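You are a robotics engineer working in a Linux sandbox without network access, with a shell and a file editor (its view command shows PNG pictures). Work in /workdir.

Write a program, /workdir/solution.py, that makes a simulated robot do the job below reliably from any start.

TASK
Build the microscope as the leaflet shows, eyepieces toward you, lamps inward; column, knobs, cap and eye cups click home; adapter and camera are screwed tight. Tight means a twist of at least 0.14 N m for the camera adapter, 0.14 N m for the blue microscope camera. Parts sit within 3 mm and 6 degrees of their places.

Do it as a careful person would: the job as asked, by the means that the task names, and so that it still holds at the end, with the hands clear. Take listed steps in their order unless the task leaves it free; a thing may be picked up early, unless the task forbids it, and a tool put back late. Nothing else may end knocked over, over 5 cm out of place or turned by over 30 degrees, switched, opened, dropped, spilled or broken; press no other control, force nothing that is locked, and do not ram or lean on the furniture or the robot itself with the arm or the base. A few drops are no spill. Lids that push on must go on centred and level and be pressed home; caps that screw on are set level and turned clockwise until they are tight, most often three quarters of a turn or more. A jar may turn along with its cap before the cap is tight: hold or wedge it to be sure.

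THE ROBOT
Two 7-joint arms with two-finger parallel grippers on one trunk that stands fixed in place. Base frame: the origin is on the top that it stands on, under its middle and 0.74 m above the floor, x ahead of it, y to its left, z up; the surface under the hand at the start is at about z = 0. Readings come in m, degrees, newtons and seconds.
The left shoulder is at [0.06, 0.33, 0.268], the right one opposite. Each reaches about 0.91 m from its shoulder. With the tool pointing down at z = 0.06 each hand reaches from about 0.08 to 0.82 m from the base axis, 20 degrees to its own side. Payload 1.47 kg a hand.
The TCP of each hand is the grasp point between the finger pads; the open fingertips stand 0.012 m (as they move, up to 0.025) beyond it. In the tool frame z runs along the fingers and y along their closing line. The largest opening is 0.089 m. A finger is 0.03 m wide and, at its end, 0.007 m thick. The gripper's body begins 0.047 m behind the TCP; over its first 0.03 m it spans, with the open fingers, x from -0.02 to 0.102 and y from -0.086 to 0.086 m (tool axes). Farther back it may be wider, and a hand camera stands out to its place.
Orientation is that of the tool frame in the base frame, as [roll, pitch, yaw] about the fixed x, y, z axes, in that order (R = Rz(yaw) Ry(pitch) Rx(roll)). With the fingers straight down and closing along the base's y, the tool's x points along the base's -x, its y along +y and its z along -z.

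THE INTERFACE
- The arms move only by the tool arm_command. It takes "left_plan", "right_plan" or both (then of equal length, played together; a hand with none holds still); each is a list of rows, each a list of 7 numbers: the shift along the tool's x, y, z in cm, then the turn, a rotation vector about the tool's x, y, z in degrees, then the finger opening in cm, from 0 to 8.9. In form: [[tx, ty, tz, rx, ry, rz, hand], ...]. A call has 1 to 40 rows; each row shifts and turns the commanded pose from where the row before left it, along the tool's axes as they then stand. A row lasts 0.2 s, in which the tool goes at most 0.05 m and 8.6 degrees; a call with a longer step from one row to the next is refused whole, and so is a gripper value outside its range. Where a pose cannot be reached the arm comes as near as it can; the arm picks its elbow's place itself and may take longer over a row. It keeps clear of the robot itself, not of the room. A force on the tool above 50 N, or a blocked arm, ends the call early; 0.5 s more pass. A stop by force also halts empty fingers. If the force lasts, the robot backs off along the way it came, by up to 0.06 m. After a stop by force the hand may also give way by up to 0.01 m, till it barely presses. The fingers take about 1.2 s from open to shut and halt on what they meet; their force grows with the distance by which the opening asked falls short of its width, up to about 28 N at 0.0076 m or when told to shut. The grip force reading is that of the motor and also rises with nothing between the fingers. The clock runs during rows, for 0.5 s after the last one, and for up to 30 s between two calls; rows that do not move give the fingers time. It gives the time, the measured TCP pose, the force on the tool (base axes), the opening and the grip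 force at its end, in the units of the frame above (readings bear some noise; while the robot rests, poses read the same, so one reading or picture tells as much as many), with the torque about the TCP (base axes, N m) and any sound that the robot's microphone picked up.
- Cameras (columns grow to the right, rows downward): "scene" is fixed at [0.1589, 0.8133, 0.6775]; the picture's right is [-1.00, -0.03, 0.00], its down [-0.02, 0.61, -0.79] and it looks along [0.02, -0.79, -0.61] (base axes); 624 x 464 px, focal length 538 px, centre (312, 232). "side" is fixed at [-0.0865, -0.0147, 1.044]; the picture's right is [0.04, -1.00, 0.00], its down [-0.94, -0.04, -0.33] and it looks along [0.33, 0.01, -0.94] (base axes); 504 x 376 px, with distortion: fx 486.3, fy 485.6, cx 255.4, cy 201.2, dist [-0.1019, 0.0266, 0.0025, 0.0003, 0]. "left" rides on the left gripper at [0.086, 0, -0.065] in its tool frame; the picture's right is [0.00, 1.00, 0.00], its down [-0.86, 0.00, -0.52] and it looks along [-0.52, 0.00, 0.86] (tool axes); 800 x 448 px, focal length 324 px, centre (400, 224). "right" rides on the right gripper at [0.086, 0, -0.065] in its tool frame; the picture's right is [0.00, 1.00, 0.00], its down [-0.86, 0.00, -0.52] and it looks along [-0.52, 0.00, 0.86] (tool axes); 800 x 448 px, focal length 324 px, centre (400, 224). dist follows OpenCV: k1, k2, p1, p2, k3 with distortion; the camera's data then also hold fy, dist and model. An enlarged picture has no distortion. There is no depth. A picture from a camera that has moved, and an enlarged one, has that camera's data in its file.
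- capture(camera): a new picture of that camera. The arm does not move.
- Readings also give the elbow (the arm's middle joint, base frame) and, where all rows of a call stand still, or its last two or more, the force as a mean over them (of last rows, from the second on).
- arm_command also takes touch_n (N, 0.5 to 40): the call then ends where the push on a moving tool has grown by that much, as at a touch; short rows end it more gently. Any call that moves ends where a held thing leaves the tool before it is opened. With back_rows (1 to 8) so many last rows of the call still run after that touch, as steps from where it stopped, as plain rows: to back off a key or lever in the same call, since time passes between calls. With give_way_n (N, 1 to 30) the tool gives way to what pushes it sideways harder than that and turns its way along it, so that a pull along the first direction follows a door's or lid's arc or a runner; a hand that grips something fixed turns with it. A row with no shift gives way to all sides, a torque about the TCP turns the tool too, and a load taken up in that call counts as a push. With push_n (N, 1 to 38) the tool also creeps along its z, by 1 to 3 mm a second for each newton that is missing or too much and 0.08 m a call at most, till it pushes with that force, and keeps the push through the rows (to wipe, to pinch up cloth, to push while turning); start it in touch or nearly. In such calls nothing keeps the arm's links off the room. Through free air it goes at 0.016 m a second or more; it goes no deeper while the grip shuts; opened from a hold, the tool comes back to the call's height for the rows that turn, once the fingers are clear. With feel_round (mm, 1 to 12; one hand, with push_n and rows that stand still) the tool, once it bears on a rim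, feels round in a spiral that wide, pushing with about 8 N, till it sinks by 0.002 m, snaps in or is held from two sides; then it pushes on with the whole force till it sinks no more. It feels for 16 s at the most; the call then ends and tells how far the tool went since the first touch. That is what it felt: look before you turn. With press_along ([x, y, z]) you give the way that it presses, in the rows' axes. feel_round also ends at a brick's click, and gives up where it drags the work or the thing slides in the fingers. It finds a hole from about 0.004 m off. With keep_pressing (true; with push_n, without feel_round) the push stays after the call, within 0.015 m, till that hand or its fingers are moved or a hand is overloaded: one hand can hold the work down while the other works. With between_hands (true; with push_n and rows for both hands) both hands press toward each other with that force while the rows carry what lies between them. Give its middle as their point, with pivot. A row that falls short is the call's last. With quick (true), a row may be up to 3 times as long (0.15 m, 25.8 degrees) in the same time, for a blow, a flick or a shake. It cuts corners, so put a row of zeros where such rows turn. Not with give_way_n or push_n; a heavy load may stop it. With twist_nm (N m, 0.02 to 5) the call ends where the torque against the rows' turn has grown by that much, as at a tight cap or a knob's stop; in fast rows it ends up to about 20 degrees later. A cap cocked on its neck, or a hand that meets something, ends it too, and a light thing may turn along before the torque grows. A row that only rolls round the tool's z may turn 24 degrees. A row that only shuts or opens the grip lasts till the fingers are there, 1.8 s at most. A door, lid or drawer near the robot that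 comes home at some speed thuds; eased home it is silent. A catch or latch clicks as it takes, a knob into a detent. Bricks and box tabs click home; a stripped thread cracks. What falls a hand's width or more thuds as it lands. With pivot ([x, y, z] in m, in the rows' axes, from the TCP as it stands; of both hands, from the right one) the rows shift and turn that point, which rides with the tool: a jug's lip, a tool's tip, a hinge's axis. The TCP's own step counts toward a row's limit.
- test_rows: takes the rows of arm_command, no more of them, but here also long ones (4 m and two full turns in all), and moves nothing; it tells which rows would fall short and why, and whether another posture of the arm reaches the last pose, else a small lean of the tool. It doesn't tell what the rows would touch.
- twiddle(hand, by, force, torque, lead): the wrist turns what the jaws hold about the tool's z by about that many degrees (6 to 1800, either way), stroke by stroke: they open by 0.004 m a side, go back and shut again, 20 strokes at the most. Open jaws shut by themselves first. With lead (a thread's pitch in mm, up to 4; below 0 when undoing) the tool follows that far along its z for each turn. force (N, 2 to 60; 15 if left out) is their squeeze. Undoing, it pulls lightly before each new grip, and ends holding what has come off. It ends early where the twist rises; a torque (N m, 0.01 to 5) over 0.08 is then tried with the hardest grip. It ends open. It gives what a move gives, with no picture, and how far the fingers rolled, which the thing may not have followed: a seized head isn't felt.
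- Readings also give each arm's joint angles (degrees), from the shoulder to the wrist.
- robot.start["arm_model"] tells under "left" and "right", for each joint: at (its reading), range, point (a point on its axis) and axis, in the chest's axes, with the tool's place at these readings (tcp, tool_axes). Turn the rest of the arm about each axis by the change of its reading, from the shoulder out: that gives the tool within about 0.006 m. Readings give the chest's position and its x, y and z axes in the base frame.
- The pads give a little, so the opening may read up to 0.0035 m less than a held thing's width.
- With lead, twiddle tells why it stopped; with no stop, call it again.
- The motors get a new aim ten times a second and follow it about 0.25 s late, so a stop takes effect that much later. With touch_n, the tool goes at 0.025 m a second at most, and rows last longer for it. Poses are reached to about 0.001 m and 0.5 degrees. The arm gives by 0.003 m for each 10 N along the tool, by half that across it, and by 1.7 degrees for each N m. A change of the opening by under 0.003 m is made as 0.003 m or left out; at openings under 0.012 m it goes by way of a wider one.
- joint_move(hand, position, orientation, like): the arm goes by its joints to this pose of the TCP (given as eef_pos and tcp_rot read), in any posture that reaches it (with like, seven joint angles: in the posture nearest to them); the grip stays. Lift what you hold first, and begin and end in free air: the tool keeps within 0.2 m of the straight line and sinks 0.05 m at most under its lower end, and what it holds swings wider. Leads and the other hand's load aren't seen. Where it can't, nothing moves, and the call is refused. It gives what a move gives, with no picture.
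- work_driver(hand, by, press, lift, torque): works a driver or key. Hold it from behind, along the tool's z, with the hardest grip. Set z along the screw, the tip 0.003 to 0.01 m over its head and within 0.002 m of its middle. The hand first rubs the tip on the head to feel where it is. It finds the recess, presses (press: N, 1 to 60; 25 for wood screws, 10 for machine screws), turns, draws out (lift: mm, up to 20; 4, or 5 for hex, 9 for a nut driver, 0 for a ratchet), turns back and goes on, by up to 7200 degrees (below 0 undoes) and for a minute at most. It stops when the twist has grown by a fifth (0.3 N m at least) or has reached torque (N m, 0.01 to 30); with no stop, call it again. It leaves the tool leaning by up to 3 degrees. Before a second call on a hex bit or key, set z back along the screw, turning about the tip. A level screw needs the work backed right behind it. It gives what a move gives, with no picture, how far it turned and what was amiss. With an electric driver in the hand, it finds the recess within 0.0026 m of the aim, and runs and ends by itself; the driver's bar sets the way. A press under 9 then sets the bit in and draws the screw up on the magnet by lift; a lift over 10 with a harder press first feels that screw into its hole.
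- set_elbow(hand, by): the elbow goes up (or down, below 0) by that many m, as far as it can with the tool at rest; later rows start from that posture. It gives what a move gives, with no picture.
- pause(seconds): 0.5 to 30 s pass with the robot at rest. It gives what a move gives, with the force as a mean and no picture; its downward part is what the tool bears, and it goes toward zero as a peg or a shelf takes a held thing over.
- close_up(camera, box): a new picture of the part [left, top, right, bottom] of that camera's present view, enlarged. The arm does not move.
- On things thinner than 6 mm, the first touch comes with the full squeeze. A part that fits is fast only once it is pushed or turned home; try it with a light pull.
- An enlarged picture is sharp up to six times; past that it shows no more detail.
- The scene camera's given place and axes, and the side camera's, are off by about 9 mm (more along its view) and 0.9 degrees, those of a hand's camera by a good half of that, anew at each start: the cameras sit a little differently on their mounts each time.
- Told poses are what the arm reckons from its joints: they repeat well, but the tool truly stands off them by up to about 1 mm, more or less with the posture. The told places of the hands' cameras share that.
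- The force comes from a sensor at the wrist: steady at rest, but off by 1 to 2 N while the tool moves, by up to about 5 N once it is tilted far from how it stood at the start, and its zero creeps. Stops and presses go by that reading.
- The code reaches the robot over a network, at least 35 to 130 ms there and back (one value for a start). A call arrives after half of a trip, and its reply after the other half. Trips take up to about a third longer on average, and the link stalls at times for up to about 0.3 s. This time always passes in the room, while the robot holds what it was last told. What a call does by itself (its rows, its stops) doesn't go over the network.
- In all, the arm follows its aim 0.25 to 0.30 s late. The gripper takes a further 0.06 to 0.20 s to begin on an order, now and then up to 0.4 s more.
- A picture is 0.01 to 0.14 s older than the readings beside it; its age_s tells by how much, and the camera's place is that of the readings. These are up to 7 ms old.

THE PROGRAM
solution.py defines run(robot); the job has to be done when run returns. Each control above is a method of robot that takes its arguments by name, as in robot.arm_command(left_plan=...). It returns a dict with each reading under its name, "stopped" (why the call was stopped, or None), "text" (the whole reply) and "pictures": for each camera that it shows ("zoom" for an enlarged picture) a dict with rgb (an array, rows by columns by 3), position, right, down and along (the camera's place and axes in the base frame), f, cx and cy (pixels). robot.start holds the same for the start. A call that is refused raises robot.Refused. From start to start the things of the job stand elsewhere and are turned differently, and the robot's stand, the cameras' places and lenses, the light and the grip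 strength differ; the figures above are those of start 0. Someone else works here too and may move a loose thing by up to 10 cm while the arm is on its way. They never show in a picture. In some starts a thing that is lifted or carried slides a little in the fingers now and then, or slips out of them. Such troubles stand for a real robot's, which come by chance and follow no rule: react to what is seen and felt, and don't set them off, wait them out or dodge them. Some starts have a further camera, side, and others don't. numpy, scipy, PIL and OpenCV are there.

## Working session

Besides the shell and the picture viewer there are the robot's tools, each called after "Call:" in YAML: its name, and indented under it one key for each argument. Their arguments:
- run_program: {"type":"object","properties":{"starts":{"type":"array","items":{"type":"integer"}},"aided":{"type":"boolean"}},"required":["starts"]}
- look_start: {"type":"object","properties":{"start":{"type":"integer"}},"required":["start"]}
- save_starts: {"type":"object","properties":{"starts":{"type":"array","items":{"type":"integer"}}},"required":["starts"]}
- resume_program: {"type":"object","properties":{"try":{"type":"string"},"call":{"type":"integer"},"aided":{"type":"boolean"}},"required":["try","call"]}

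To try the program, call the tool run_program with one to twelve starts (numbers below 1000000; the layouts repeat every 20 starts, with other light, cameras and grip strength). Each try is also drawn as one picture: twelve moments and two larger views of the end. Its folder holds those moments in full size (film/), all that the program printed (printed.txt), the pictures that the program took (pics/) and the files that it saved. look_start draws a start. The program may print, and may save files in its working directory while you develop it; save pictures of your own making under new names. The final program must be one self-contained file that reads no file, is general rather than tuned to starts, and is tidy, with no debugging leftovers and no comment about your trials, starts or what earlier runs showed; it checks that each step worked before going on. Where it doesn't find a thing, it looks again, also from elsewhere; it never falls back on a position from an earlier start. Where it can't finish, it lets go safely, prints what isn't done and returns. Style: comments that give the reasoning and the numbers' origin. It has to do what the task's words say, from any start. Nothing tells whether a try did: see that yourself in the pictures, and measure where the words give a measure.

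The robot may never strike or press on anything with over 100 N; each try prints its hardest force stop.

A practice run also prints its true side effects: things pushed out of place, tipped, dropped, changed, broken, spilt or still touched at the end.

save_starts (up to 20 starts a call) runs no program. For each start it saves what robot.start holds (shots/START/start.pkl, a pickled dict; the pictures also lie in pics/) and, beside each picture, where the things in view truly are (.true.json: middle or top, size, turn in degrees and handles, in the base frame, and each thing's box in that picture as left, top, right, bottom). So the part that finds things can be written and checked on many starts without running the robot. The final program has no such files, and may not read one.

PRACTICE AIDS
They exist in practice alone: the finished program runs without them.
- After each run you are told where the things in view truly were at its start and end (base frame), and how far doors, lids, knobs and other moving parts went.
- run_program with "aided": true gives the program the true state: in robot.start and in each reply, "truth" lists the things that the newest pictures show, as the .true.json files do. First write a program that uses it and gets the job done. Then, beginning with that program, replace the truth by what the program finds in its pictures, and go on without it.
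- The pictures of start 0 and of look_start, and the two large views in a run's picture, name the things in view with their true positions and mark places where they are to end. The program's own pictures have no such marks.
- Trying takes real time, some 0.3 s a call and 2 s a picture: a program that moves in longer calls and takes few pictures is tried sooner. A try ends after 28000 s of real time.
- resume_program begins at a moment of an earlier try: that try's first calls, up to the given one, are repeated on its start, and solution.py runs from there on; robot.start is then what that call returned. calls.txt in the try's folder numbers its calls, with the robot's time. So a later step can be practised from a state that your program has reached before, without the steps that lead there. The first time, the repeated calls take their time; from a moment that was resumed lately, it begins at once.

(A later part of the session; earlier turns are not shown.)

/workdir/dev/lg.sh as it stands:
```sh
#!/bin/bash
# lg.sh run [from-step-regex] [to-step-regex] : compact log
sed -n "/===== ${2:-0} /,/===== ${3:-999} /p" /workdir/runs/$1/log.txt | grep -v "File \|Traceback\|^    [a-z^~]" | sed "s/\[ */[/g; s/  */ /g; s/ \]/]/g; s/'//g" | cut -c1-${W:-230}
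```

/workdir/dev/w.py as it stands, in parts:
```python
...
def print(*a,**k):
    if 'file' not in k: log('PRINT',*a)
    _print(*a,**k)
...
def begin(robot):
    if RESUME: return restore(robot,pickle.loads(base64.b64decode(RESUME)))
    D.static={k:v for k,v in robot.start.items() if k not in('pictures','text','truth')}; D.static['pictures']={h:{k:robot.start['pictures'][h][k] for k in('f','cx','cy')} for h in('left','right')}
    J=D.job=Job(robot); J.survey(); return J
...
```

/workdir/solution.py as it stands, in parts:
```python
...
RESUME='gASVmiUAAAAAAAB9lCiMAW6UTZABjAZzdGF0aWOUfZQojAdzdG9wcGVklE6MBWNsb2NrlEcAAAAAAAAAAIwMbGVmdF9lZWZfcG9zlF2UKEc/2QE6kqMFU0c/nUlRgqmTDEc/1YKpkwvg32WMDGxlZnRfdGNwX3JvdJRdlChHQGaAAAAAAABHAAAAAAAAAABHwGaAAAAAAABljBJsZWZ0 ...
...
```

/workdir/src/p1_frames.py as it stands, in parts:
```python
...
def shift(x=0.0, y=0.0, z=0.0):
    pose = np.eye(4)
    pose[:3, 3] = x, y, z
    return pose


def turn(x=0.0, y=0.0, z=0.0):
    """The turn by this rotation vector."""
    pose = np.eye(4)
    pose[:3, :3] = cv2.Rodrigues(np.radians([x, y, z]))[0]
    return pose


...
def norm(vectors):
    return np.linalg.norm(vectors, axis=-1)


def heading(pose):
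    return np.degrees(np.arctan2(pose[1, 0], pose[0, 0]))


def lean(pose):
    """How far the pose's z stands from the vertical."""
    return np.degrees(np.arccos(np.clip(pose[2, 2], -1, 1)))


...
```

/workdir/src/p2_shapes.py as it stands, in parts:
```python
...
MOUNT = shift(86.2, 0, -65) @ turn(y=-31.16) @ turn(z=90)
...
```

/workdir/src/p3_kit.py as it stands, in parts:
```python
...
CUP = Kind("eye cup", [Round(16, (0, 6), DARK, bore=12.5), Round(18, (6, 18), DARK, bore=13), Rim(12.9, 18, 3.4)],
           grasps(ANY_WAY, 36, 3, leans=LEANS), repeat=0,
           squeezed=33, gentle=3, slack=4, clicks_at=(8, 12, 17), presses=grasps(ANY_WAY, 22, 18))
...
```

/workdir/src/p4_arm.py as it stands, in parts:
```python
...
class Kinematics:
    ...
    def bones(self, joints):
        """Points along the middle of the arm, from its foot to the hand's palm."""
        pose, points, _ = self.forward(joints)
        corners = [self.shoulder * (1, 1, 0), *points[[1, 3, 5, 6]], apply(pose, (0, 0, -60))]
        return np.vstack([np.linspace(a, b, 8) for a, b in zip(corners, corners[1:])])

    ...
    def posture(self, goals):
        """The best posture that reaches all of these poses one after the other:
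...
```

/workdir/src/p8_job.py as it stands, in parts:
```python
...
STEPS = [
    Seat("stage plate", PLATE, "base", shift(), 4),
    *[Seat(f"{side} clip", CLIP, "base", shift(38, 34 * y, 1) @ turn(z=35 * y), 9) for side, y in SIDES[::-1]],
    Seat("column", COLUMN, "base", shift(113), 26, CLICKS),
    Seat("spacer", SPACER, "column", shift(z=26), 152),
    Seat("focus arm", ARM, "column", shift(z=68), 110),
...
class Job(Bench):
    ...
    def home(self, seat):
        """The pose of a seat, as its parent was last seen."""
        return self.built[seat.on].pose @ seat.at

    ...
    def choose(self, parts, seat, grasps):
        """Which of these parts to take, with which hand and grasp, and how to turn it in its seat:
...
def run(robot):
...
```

```bash
cd /workdir && W=200 bash dev/lg.sh 026_start0 14 | sed -n '23,150p' | sed 's/ t[0-9]* p / /; s/ q \[.*[0-9]\]//; s/{push_n.*}/SCREW/' | grep -v "^[0-9]* [lr] 1 \|swing"
```

```text
419 HOLD 419 [1.0] moved [-0.2 0. -0.1 -0. -0. 0.]
420 r 5 {touch_n: 5} [280.3 87.7 288.7] y-179 F [0.1 -0.1 -0.9] M [0.01, 0.01, 0.02] w42.0 
425 CREEP [0.1 -0. 0.] -> [0.3 -0. 0.] -0.1 p [280.6 87.8 279.8] F [0.1 -0.2 -0.8]
427 r 6 [280.6 88.2 276.] y-179 F [0. -0.1 0.1] M [0.02, 0.0, 0.01] w45.8 
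429 r 40 SCREW [280.8 88.1 275.5] y21 F [2.5 0. 0.8] M [0.09, -0.12, 0.02] w42.0 
430 r 23 SCREW [281.1 88. 275.3] y-70 F [-0.1 -0.6 2.6] M [0.02, 0.03, 0.05] w42.0 
431 r 14 {touch_n: 2} [281.2 87.9 275.4] y-70 F [0.3 0. 0.1] M [0.06, 0.02, 0.03] w42.0 [TOUCH]
433 r 12 [281.2 88.4 275.2] y-160 F [0. -0.2 0.] M [0.04, 0.0, 0.02] w62.3 
434 r 3 [281.3 87.5 275.2] y-160 F [0. -0.3 0.] M [0.06, 0.01, 0.02] w62.3 
436 r 40 SCREW [281. 88. 274.9] y40 F [-0.1 -0.4 0.6] M [0.1, -0.02, 0.04] w42.0 
437 r 28 SCREW [280.7 87.6 274.6] y-72 F [0. -0.3 0.9] M [-0.08, 0.0, 0.02] w42.0 
439 r 12 [280.9 87.7 274.1] y-162 F [-0.7 -0.3 0.1] M [0.07, -0.09, 0.02] w61.9 
440 r 3 [281. 87.6 274.3] y-163 F [-0.3 -0.5 0.2] M [0.08, -0.04, 0.02] w61.9 
442 r 40 SCREW [281.3 87.6 273.7] y37 F [1.2 -0.3 2.3] M [0.06, -0.03, 0.03] w42.0 
443 r 27 SCREW [281.2 87.2 273.4] y-71 F [-0.8 -1.1 2.7] M [0.1, -0.08, 0.04] w42.0 
445 r 12 [280.9 87.2 272.8] y-160 F [-0.3 -0.3 0.1] M [0.06, -0.05, 0.01] w61.9 
446 r 3 [281.8 87.4 273.2] y-161 F [-0.4 -0.3 0.2] M [0.04, -0.07, 0.02] w61.9 
448 r 40 SCREW [281. 87.1 273.2] y39 F [-0.9 0. 0.5] M [0.05, -0.05, 0.03] w42.0 
449 r 28 SCREW [281.2 87.9 272.7] y-69 F [-0.2 1.1 0.5] M [0.08, -0.04, -0.07] w42.0 [stopped in row 28 (right hand): the tor
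450 r 2 [281.3 87.7 272.7] y-71 F [-0.3 -0.7 0.5] M [0.04, -0.04, 0.13] w42.0 
451 r 2 [281.3 87.7 272.7] y-73 F [-0.1 -0.4 0.1] M [0.04, -0.03, 0.15] w42.0 
452 r 2 [281.3 87.7 272.7] y-74 F [-0.3 -0.6 0.3] M [0.05, -0.06, 0.16] w42.0 
453 r 2 [281.3 87.6 272.7] y-77 F [-0.2 -0.8 0.3] M [0.08, -0.06, 0.18] w42.0 
454 r 2 [281.3 87.6 272.6] y-78 F [-0.2 -0.7 0.4] M [0.06, -0.05, 0.2] w42.0 
455 r 2 [281.3 87.5 272.6] y-81 F [-0.1 -0.7 0.3] M [0.08, -0.04, 0.21] w42.0 
456 r 2 [281.3 87.5 272.6] y-82 F [-0.1 -0.7 0.4] M [0.06, -0.04, 0.21] w42.0 
457 r 2 [281.3 87.4 272.6] y-85 F [-0.2 -0.9 0.3] M [0.09, -0.05, 0.23] w42.0 
459 r 5 [280.6 86.8 342.6] y-85 F [-0.4 -0.3 0.2] M [0.06, -0.05, 0.01] w53.9 
460 l 4 [230.6 206.2 208.8] y73 F [0.2 -0.3 -0.2] M [0.0, 0.02, -0.04] w0.0 
461 SEE camera adapter [461] True met [] moved [0. -0. 0. -0. 0. 0.] at [281.2 88.6 208.3 0.6 -0.6 1.4]
461 SEE microscope camera [461] True met [0.92] moved [0.6 0.5 -1.8 -0.3 0. 0.4] at [281.5 88.9 232.5 0.5 -0.4 5.8]
461 FIT None [0.5 0.5 -1.8 -0.1 0.2 4.4] head 0.1
461 ===== 15 left eyepiece real 368
461 CHOSE left lean 0 w 30 yaw -180 turn 0 2.7s
464 l 5 [230.6 206. 288.3] y73 F [0.2 -0.4 -0.7] M [-0.07, 0.05, -0.05] w43.7 
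467 SEE eyepiece [467] True met [0.95] moved [-0.1 -0.3 -0.9 -0. 0.4 0.] at [197.5 -148.3 6. -0. 0.4 0.]
468 l 18 {touch_n: 6} [197.9 -147.9 52.9] y180 F [0.1 0.2 0.] M [0.0, 0.01, 0.01] w43.7 
469 SEE eyepiece [469] True met [0.98] moved [0.4 0. -0.4 -0.1 -0.1 0.] at [197.9 -148.3 5.6 -0.1 0.3 0.]
469 SEE eyepiece [467, 469] True met [0.97] moved [-0.2 -0. 0. -0. 0.1 -0.] at [197.8 -148.4 5.6 -0.1 0.4 0.]
471 l 9 {touch_n: 25} [198.3 -147.5 80.8] y180 F [0.1 -0.1 -0.5] M [0.04, 0.02, 0.0] w30.1 
472 l 4 [198. -148.1 121.] y180 F [0. -0.2 -0.3] M [0.05, 0.01, 0.0] w30.1 
475 SEE microscope head [475] True met [0.88] moved [0.2 -0.6 -0.1 0.1 0.2 -0.6] at [259.3 87.1 122.8 -0. -0.4 0.3]
476 l 3 [131.4 117.2 321.9] y-180 F [0. -0.5 0.] M [0.06, 0.05, 0.05] w30.1 
477 l 17 {touch_n: 6} [171.1 117.5 267.6] y-180 F [-0.1 -0.2 -0.1] M [0.03, 0.03, 0.03] w30.1 
478 SEE microscope head [475, 478] True met [0.85, 0.85, 0.85, 0.34, 0.35, 0.26, 0.23, 0.2, 0.13, 0.22, 0.15] moved [0.2 0.1 -0.2 -0. 0. -0.1] at [259.5 87. 122.6 -0. -0.3 0.2]
478 HOLD 478 [0.92] moved [-0.1 -0. -0.1 -0. 0. 0.]
479 l 5 {touch_n: 5} [175.7 117.6 261.8] y-180 F [0.2 -0.2 0.] M [0.03, 0.07, 0.03] w30.1 
484 CREEP [0.3 -0.2 0.2] -> [0.3 0.1 0.2] -0.3 p [180.9 118. 254.3] F [0.4 -0.2 -0.2]
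484 in off [0.4 -0. 22.7]
485 l 25 {touch_n: 4} [193. 118.2 236.5] y-180 F [-0.6 0. 0.5] M [0.02, 0.05, 0.03] w30.1 [TOUCH]
485 out off [-0.1 0.2 1.2]
487 l 5 [152.6 117.7 293.6] y-180 F [0.1 -0.3 0.2] M [0.05, 0.04, 0.03] w41.6 
488 SEE microscope head [488] True met [0.82, 0.52, 0.83, 0.36, 0.38, 0.22, 0.26, 0.21, 0.12, 0.23, 0.15] moved [0.4 0.4 0.1 -0. 0.1 -0.3] at [259.6 87.1 122.6 -0.1 -0.2 -0.1]
488 SEE eyepiece [488] True met [0.95] moved [-0.6 0.1 -0.3 -0.1 -0.1 0.] at [220.2 118.3 197.5 -0.2 -35.4 0.1]
488 FIT None [-1. -0. 1.1 -0. -0.2 0.2] head -0.8
488 ===== 16 right eyepiece real 438
488 CHOSE left lean 0 w 30 yaw 0 turn 0 1.1s
492 SEE eyepiece [492] True met [0.99] moved [1.5 -0.5 -0.6 -0. -0.2 -0.] at [198.5 -214.3 5.9 -0. -0.2 0.]
493 l 18 {touch_n: 6} [198.7 -214.8 53.4] y-0 F [0.2 -0.3 0.5] M [0.07, 0.03, 0.01] w44.8 
494 SEE eyepiece [494] True met [0.96] moved [-0.3 -0. -0.6 0. -0. 0.] at [198.3 -214.3 5.4 -0. -0.2 0.]
494 SEE eyepiece [492, 494] True met [0.97] moved [-0.2 0.1 -0.1 0.1 0.1 0.] at [198.1 -214.2 5.3 0.1 -0.1 0.]
495 l 3 [197.8 -214.1 52.5] y-0 F [0.2 -0.2 0.1] M [0.05, 0.02, 0.01] w44.8 
497 l 9 {touch_n: 25} [197.6 -214. 79.9] y-0 F [0.3 -0.1 -0.3] M [0.04, 0.03, 0.02] w30.1 
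498 l 4 [197.5 -214. 120.] y-0 F [0.3 -0.2 -0.1] M [0.05, 0.04, 0.01] w30.1 
500 SEE microscope head [500] True met [0.82, 0.48, 0.44, 0.3, 0.3, 0.22, 0.21, 0.17, 0.18, 0.18, 0.16] moved [-0.3 -0.1 0.1 -0. -0.3 -0.1] at [259.8 87. 122.9 -0.1 -0.5 -0.2]
501 l 3 [132.4 55.9 322.4] y0 F [0.2 -0.3 0.1] M [0.05, 0.09, 0.05] w30.1 
502 l 17 {touch_n: 6} [170.7 56.6 266.7] y-0 F [0.1 -0.2 -0.4] M [0.04, 0.03, 0.03] w30.1 
503 SEE microscope head [500, 503] True met [0.79, 0.61, 0.53, 0.37, 0.31, 0.21, 0.21, 0.15, 0.18, 0.14, 0.16] moved [0.1 -0.1 -0.1 -0. 0. 0.] at [259.9 86.9 122.8 -0.1 -0.5 -0.2]
503 HOLD 503 [0.93] moved [-0.2 -0. -0.2 -0.1 0.2 0.]
504 l 5 {touch_n: 5} [176.3 56.5 261.7] y0 F [0.1 -0.1 -0.2] M [0.02, 0.02, 0.02] w30.1 
509 CREEP [0.5 0.2 0.3] -> [0.2 -0.1 0.1] -0.0 p [181. 56.1 254.4] F [-0.1 -0.2 0.]
509 in off [0.5 -0.3 23.]
510 l 25 {touch_n: 4} [193.4 56.1 236.3] y0 F [-0.6 -0.3 0.7] M [0.06, 0.09, 0.04] w30.1 [TOUCH]
510 out off [0.1 -0.2 1.]
512 l 5 [152.7 56.3 293.2] y0 F [0.2 -0.3 0.2] M [0.06, 0.05, 0.03] w41.6 
513 SEE microscope head [513] True met [0.84, 0.49, 0.49, 0.33, 0.28, 0.2, 0.2, 0.18, 0.21, 0.2, 0.14] moved [0.2 -0.7 0.1 -0.1 0.1 0.7] at [259.6 86.7 122.8 -0.1 -0.4 0.5]
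513 SEE eyepiece [513] True met [0.94] moved [-0.3 -0.4 -0. 0.5 -0.3 0.] at [220.7 55.5 198. 0.2 -36.2 -0.1]
513 FIT None [-0.5 -0. 1.1 -0. -0.7 -0.6] head -0.2
513 ===== 17 left eye cup real 510
513 CHOSE right lean 24 w 36 yaw 0 turn 210 11.7s
518 SEE eye cup [518] True met [0.91] moved [1.1 0.8 1. 0. 0. -0.] at [265.3 -287.8 4.7 0. 0. 0.1]
519 r 17 {touch_n: 6} [274.9 -288. 34.9] y-0 F [-0.3 -0.6 -0.8] M [0.1, 0.01, -0.01] w50.0 
520 SEE eye cup [520] True met [0.85, 0.84, 0.84, 0.49, 0.49] moved [0.3 -0.1 0. 0. -0. -0.] at [265.6 -287.9 4.8 0. -0. 0.1]
520 SEE eye cup [518, 520] True met [0.87] moved [-0.3 0.1 -0.1 0. 0. -0.] at [265.3 -287.8 4.7 0. 0. 0.1]
522 r 4 {touch_n: 25} [275.2 -288. 43.2] y-0 F [-0.5 -0.4 -0.8] M [0.06, -0.02, -0.01] w33.3 
523 r 4 [275.3 -287.8 83.2] y-0 F [-0.6 -0.5 -0.9] M [0.08, -0.03, -0.01] w33.3 
525 REFUSED joint_move was refused: it found no way there; nothing moved
526 REFUSED joint_move was refused: it found no way there; nothing moved
528 r 9 [114.7 112.5 501.1] y-131 F [-1.2 -1.1 2.8] M [0.01, 0.25, 0.11] w33.3 ["right OOR: row 2 (row 2: the arm would meet the robots body; short by 0.027 m and 0.0 degrees)"]
528 PRINT The left eye cup: the right hand fell 171 mm short.
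529 REFUSED joint_move was refused: it found no way there; nothing moved
530 REFUSED joint_move was refused: it found no way there; nothing moved
532 r 9 [115. 112.2 501.1] y-131 F [-1.2 -1.1 2.8] M [0.02, 0.24, 0.12] w33.3 ["right OOR: row 2 (row 2: the arm would meet the robots body; short by 0.027 m and 0.0 degrees)"]
532 PRINT The left eye cup: the right hand fell 171 mm short.
534 r 4 [275.4 -287.8 74.9] y0 F [-0.5 -0.5 -0.7] M [0.08, -0.03, 0.0] w33.3 
535 r 11 {touch_n: 6} [275.9 -288. 39.] y0 F [-0.4 -0.5 -0.6] M [0.09, -0.03, -0.01] w33.3 
```

```bash
cd /workdir && grep -n "swing" runs/026_start0/log.txt | sed -n '4,16p' | sed 's/F \[.*w/w/; s/  */ /g' | cut -c1-150; grep "^52[4-8] " runs/026_start0/calls.txt | cut -c1-300; sed -n 1,200p dev/mock.py | head -70; cat dev/k12.py | head -30
```

```text
19:415 r swing t890 p [278.4 88.6 367.7] y-179 w42.0 q [ 52 -1 11 96 0 85 -119] 
67:462 r swing t1025 p [ 430.4 -359.6 400.5] y-0 w53.9 q [ -3 -19 -1 108 -1 91 -4] 
70:465 l swing t1033 p [213.8 28.8 368.3] y-53 w43.7 q [ 26 -16 10 115 36 105 -11] 
71:466 l swing t1035 p [ 197.6 -148.8 123.6] y180 w43.7 q [ 73 13 1 119 0 48 -106] 
79:473 l swing t1048 p [164.2 -14.8 326.8] y173 w30.1 q [ 96 -20 -8 122 -22 86 -94] 
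80:474 l swing t1050 p [129.3 117.4 326.4] y-179 w30.1 q [141 -54 -17 144 -42 112 -54] 
99:490 l swing t1081 p [175.2 -48.6 293.2] y-90 w44.8 q [ 87 -15 2 125 -30 77 6] 
100:491 l swing t1083 p [ 196.8 -213.6 123.4] y0 w44.8 q [ 58 25 20 104 -10 53 83] 
109:499 l swing t1098 p [130.3 56.8 325.8] y-0 w30.1 q [ 99 -39 4 140 -32 88 106] 
127:514 l swing t1140 p [227.1 338.6 350.1] y24 w41.6 q [ 20 -63 2 142 -16 102 44] 
128:515 l swing t1142 p [300.1 620.5 349.7] y50 w41.6 q [-49 -20 -1 117 0 83 0] 
130:517 r swing t1145 p [ 273.5 -288. 103.4] y0 w50.0 q [ 6 -18 2 156 4 66 5] 
138:524 r swing t1158 p [195.5 -87.4 411.1] y115 w33.3 q [ 76 -21 3 108 -20 114 -42] 
524 1158.3 s joint_move
525 1161.9 s joint_move
526 1164.1 s arm_command
527 1167.9 s joint_move
528 1170.1 s arm_command
"""kinematic mock: runs the job's motion logic with perfect vision"""
import sys,os,pickle
os.makedirs('/tmp/mock'+sys.argv[1],exist_ok=True); os.chdir('/tmp/mock'+sys.argv[1])
exec(open('/workdir/solution.py').read())
st=int(sys.argv[1]); start=pickle.load(open(f'/workdir/shots/{st}/start.pkl','rb'))
import json
class R:
    class Refused(Exception): pass
    def __init__(s):
        s.start=start; s.r={k:v for k,v in start.items() if k!='pictures'}; s.T={}
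    def H(s,n): return [h for h in D.job.hands if h.name==n][0]
    def set(s,n,T,q):
        s.r[n+'_eef_pos']=(T[:3,3]/1000).tolist(); s.r[n+'_tcp_rot']=Rotation.from_matrix(T[:3,:3]).as_euler('xyz',degrees=True).tolist(); s.r[n+'_joint angles']=q.tolist()
    def out(s,dt,**k): s.r['clock']+=dt; return {**s.r,'stopped':None,'text':'','heard':None,**k}
    def joint_move(s,hand,position,orientation,like):
        T=shift(*(1000*np.array(position))); T[:3,:3]=Rotation.from_euler('xyz',orientation,degrees=True).as_matrix(); s.set(hand,T,np.array(like)); return s.out(3.5)
    def arm_command(s,**a):
        k={}; n=0
        for h in D.job.hands:
            rows=a.get(h.name+'_plan')
            if not rows: continue
            T=h.pose; q=h.joints; n=len(rows); seat=[x for x in STEPS if x.name==D.step]
            for r in rows:
                assert norm(r[:3])<=5 and (norm(r[3:6])<=8.6 or (norm(r[:5])==0 and abs(r[5])<=24)),r
                T2=T@twist(np.r_[np.array(r[:3])*10,r[3:6]])
                if h.part and seat and a.get('touch_n'):
                    Hm=D.job.home(seat[0]); p=(inv(Hm)@T2@h.hold)[:3,3]
                    if norm(p)<6 and p@seat[0].kind.way<-.3: k['stopped']='touch'; k['heard']='snap' if seat[0].finish==CLICKS and D.job.unclicked()==0 else None; break
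                T=T2; q2=h.chain.solve(T,q)
                if q2 is None: log('MOCK unreachable',q); 
                else: q=q2
            if a.get('twist_nm'): s.tw=getattr(s,'tw',0)+1; k['stopped']='twist' if s.tw%2==0 else None
            s.set(h.name,T,q); w=rows[-1][6]*10
            if w in(0,33) and getattr(s,'gw',0): w=s.gw
            s.r[h.name+'_gripper_width']=w/1000
        return s.out(1+.2*n,**k)
rob=R()
class FS:
    n=0
    def __init__(s,h): s.tool=h.pose
Hand.look=lambda h,points=None: FS(h)
Bench.measure=lambda *a,**k: True
Job.check_hold=lambda *a: 1
Job.screw=lambda *a: 0
_c2=Job.choose
def ch(self,*a):
    r=_c2(self,*a); rob.gw=r[2].width; return r
Job.choose=ch
_pk=Job.press_knobs
def pk(self): rob.gw=0; self.link.sounds+=['snap']*2; _pk(self)
Job.press_knobs=pk
def survey(J):
    J.sweep(SWEEP); J.base.pose=shift(260,90,24); J.fixtures.append((LEAFLET,shift(460)))
    global fine_mount
    fine_mount=lambda *a:(MOUNT,1)
    for h in J.hands[::-1]: J.calibrate(h)
    J.fixtures=[b for b in J.fixtures if b is not UNSEEN]
    P={0:[(403.7,314,0),(391,-178,0),(381,-56,0),(199,269,0),(370,402,0),(338,-263,0),(272,239,0),(348,223,7),(315,-82,0),(209,-272,0),(266,-288,0)],
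       1:[(403.7,314,0),(391,-178,0),(381,-49,0),(211,249,0),(370,402,0),(362,-266,71),(283,239,15),(364,222,-2),(313,-47,0),(217,-287,0),(297,-283,0)],
       2:[(403.7,314,0),(391,-178,0),(387,-62,0),(221,289,0),(370,402,0),(334,-291,-2),(268,243,-3),(351,241,14),(316,-74,0),(198,-292,0),(269,-292,0)],
       3:[(403.7,314,0),(391,-178,0),(391,-73,0),(204,264,0),(370,402,0),(337,-274,17),(309,235,167),(376,232,169),(314,-83,0),(199,-293,0),(261,-280,0)],
       8:[(403.7,314,0),(391,-178,0),(388,-77,0),(211,249,0),(370,402,0),(389,-281,-3),(297,225,5),(374,245,22),(320,-74,0),(201,-278,0),(291,-287,0)]}[st]
    P=P[:9]+[(272,-148,90),(272,-214,90),(198,-148,0),(198,-214,0)]+P[9:]+[(190,-78,90),(256,-61,-90),(215,335,0),(215,390,0)]
    for t,p in zip(J.things[1:],P): t.pose=shift(p[0],p[1],t.kind.stand)@turn(z=p[2])
    J.fixtures+=[(t.kind.holder,t.pose) for t in J.things if t.kind.holder]
Job.survey=survey
run(rob); print(rob.r['clock'],D.n)
import sys; sys.argv=['','0']
src=open('/workdir/dev/mock.py').read().replace("run(rob); print","0 and print")
exec(src)
J=begin(rob)
for s in STEPS[:13]:
    t=[t for t in J.things if t.kind is s.kind and t.parent is None][0]; t.pose=J.home(s); t.parent=J.built[s.on]; J.built[s.name]=t
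head=J.built['head']; L,R_=J.hands
g=ADAPTER.grasps[0]; pts=np.vstack([fingers(45).skin(6),palm(45).skin(10)])
sw=np.vstack([apply(head.pose@PORT@turn(z=a)@g.tool,pts) for a in range(0,360,10)])
rb=R_.chain.bones(R_.chain.posture([head.pose@PORT@g.tool])[1][0]); L.chain.neighbour=rb
spot=apply(head.pose@TUBES[0],(0,15.4,-10))
for yaw in(90,75,60,45):
  for l in(55,65,75,85):
    T=shift(*spot)@facing_down(yaw)@turn(y=-l)@shift(PAD,0,-fingertip(0))
    P=L.chain.posture([shift(0,40,0)@T,T]); b=[(palm(0),T),(fingers(0),T)]
    own=np.vstack([fingers(0).skin(2)])
    print(yaw,l,T[:3,2].round(2),'swept %.0f'%clearance(sw,b,60),'tips %.1f'%clearance(apply(T,own),J.bodies()),'palm %.0f'%clearance(apply(T,palm(0).skin(8)),J.bodies(),60),P and (round(P[0],1),P[1][1].round()))
```

```bash
cd /workdir && cat > dev/k13.py <<'EOF'
import sys; sys.argv=['','0']
src=open('/workdir/dev/mock.py').read().replace("run(rob); print","0 and print")
exec(src); RESUME=None
J=begin(rob)
for s in STEPS[:17]:
    t=[t for t in J.things if t.kind is s.kind and t.parent is None][0]; t.pose=J.home(s); t.parent=J.built[s.on]; J.built[s.name]=t
L,R_=J.hands
print('L parked',R_.chain.neighbour[::8].round())
s=STEPS[17]
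part,hand,grasp,angle=J.choose([t for t in J.things if t.kind is CUP],s,CUP.grasps)
print(hand.name,grasp.lean,angle)
for rise in (0,130,160):
  T=shift(z=rise)@J.home(s)@turn(z=angle)@shift(z=97)@grasp.tool
  P=hand.chain.posture([T]); b=hand.chain.bones(P[1][0]); print(T[:3,3],heading(T),lean(T),P[0],P[1][0].round(),b[::8].round().tolist(),norm(b[:,None]-hand.chain.neighbour).min(),norm(b[:,:2]).min(),'cam',(T@MOUNT)[:3,3])
for q in ([141,-54,-17,144,-42,112,-54],[99,-39,4,140,-32,88,106]):
  b=L.chain.bones(np.array(q,float)); print(b[::8].round().tolist(),norm(b[:,:2]).min())
EOF
python3 dev/k13.py
```

```text
L parked [[ 60. 330.   0.]
 [ 60. 330. 268.]
 [ 29. 292. 562.]
 [251. 561. 597.]
 [300. 620. 500.]]
right 24 240
[119.3 116.4 332.9] -132.2415711814168 123.11310940134366 0.23010718554189333 [108.  -9.   0. 124. -58.  80. -87.] [[60.0, -330.0, 0.0], [60.0, -330.0, 268.0], [58.0, -324.0, 566.0], [-49.0, 2.0, 493.0], [-2.0, 86.0, 415.0]] 212.80457668049155 44.0222028140072 cam [ 30.8  63.8 300.6]
[119.3 116.4 462.9] -132.2415711814168 123.11310940134366 2.0941874924627744 [ 110.  -11.    0.  107.  -56.   92. -102.] [[60.0, -330.0, 0.0], [60.0, -330.0, 268.0], [61.0, -333.0, 566.0], [-57.0, -5.0, 607.0], [-2.0, 86.0, 545.0]] 198.55644562903495 46.37562165202954 cam [ 30.8  63.8 430.6]
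[119.3 116.4 492.9] -132.2415711814168 123.11310940134366 2.677458258909413 [ 110.  -10.    0.  102.  -57.   94. -105.] [[60.0, -330.0, 0.0], [60.0, -330.0, 268.0], [60.0, -330.0, 566.0], [-59.0, -6.0, 633.0], [-2.0, 86.0, 575.0]] 195.45558906279032 47.52827155147805 cam [ 30.8  63.8 460.6]
[[60.0, 330.0, 0.0], [60.0, 330.0, 268.0], [231.0, 449.0, 481.0], [19.0, 177.0, 549.0], [40.0, 116.0, 444.0]] 122.9578509207519
[[60.0, 330.0, 0.0], [60.0, 330.0, 268.0], [79.0, 472.0, 529.0], [5.0, 129.0, 539.0], [44.0, 57.0, 448.0]] 72.16720264553598
```

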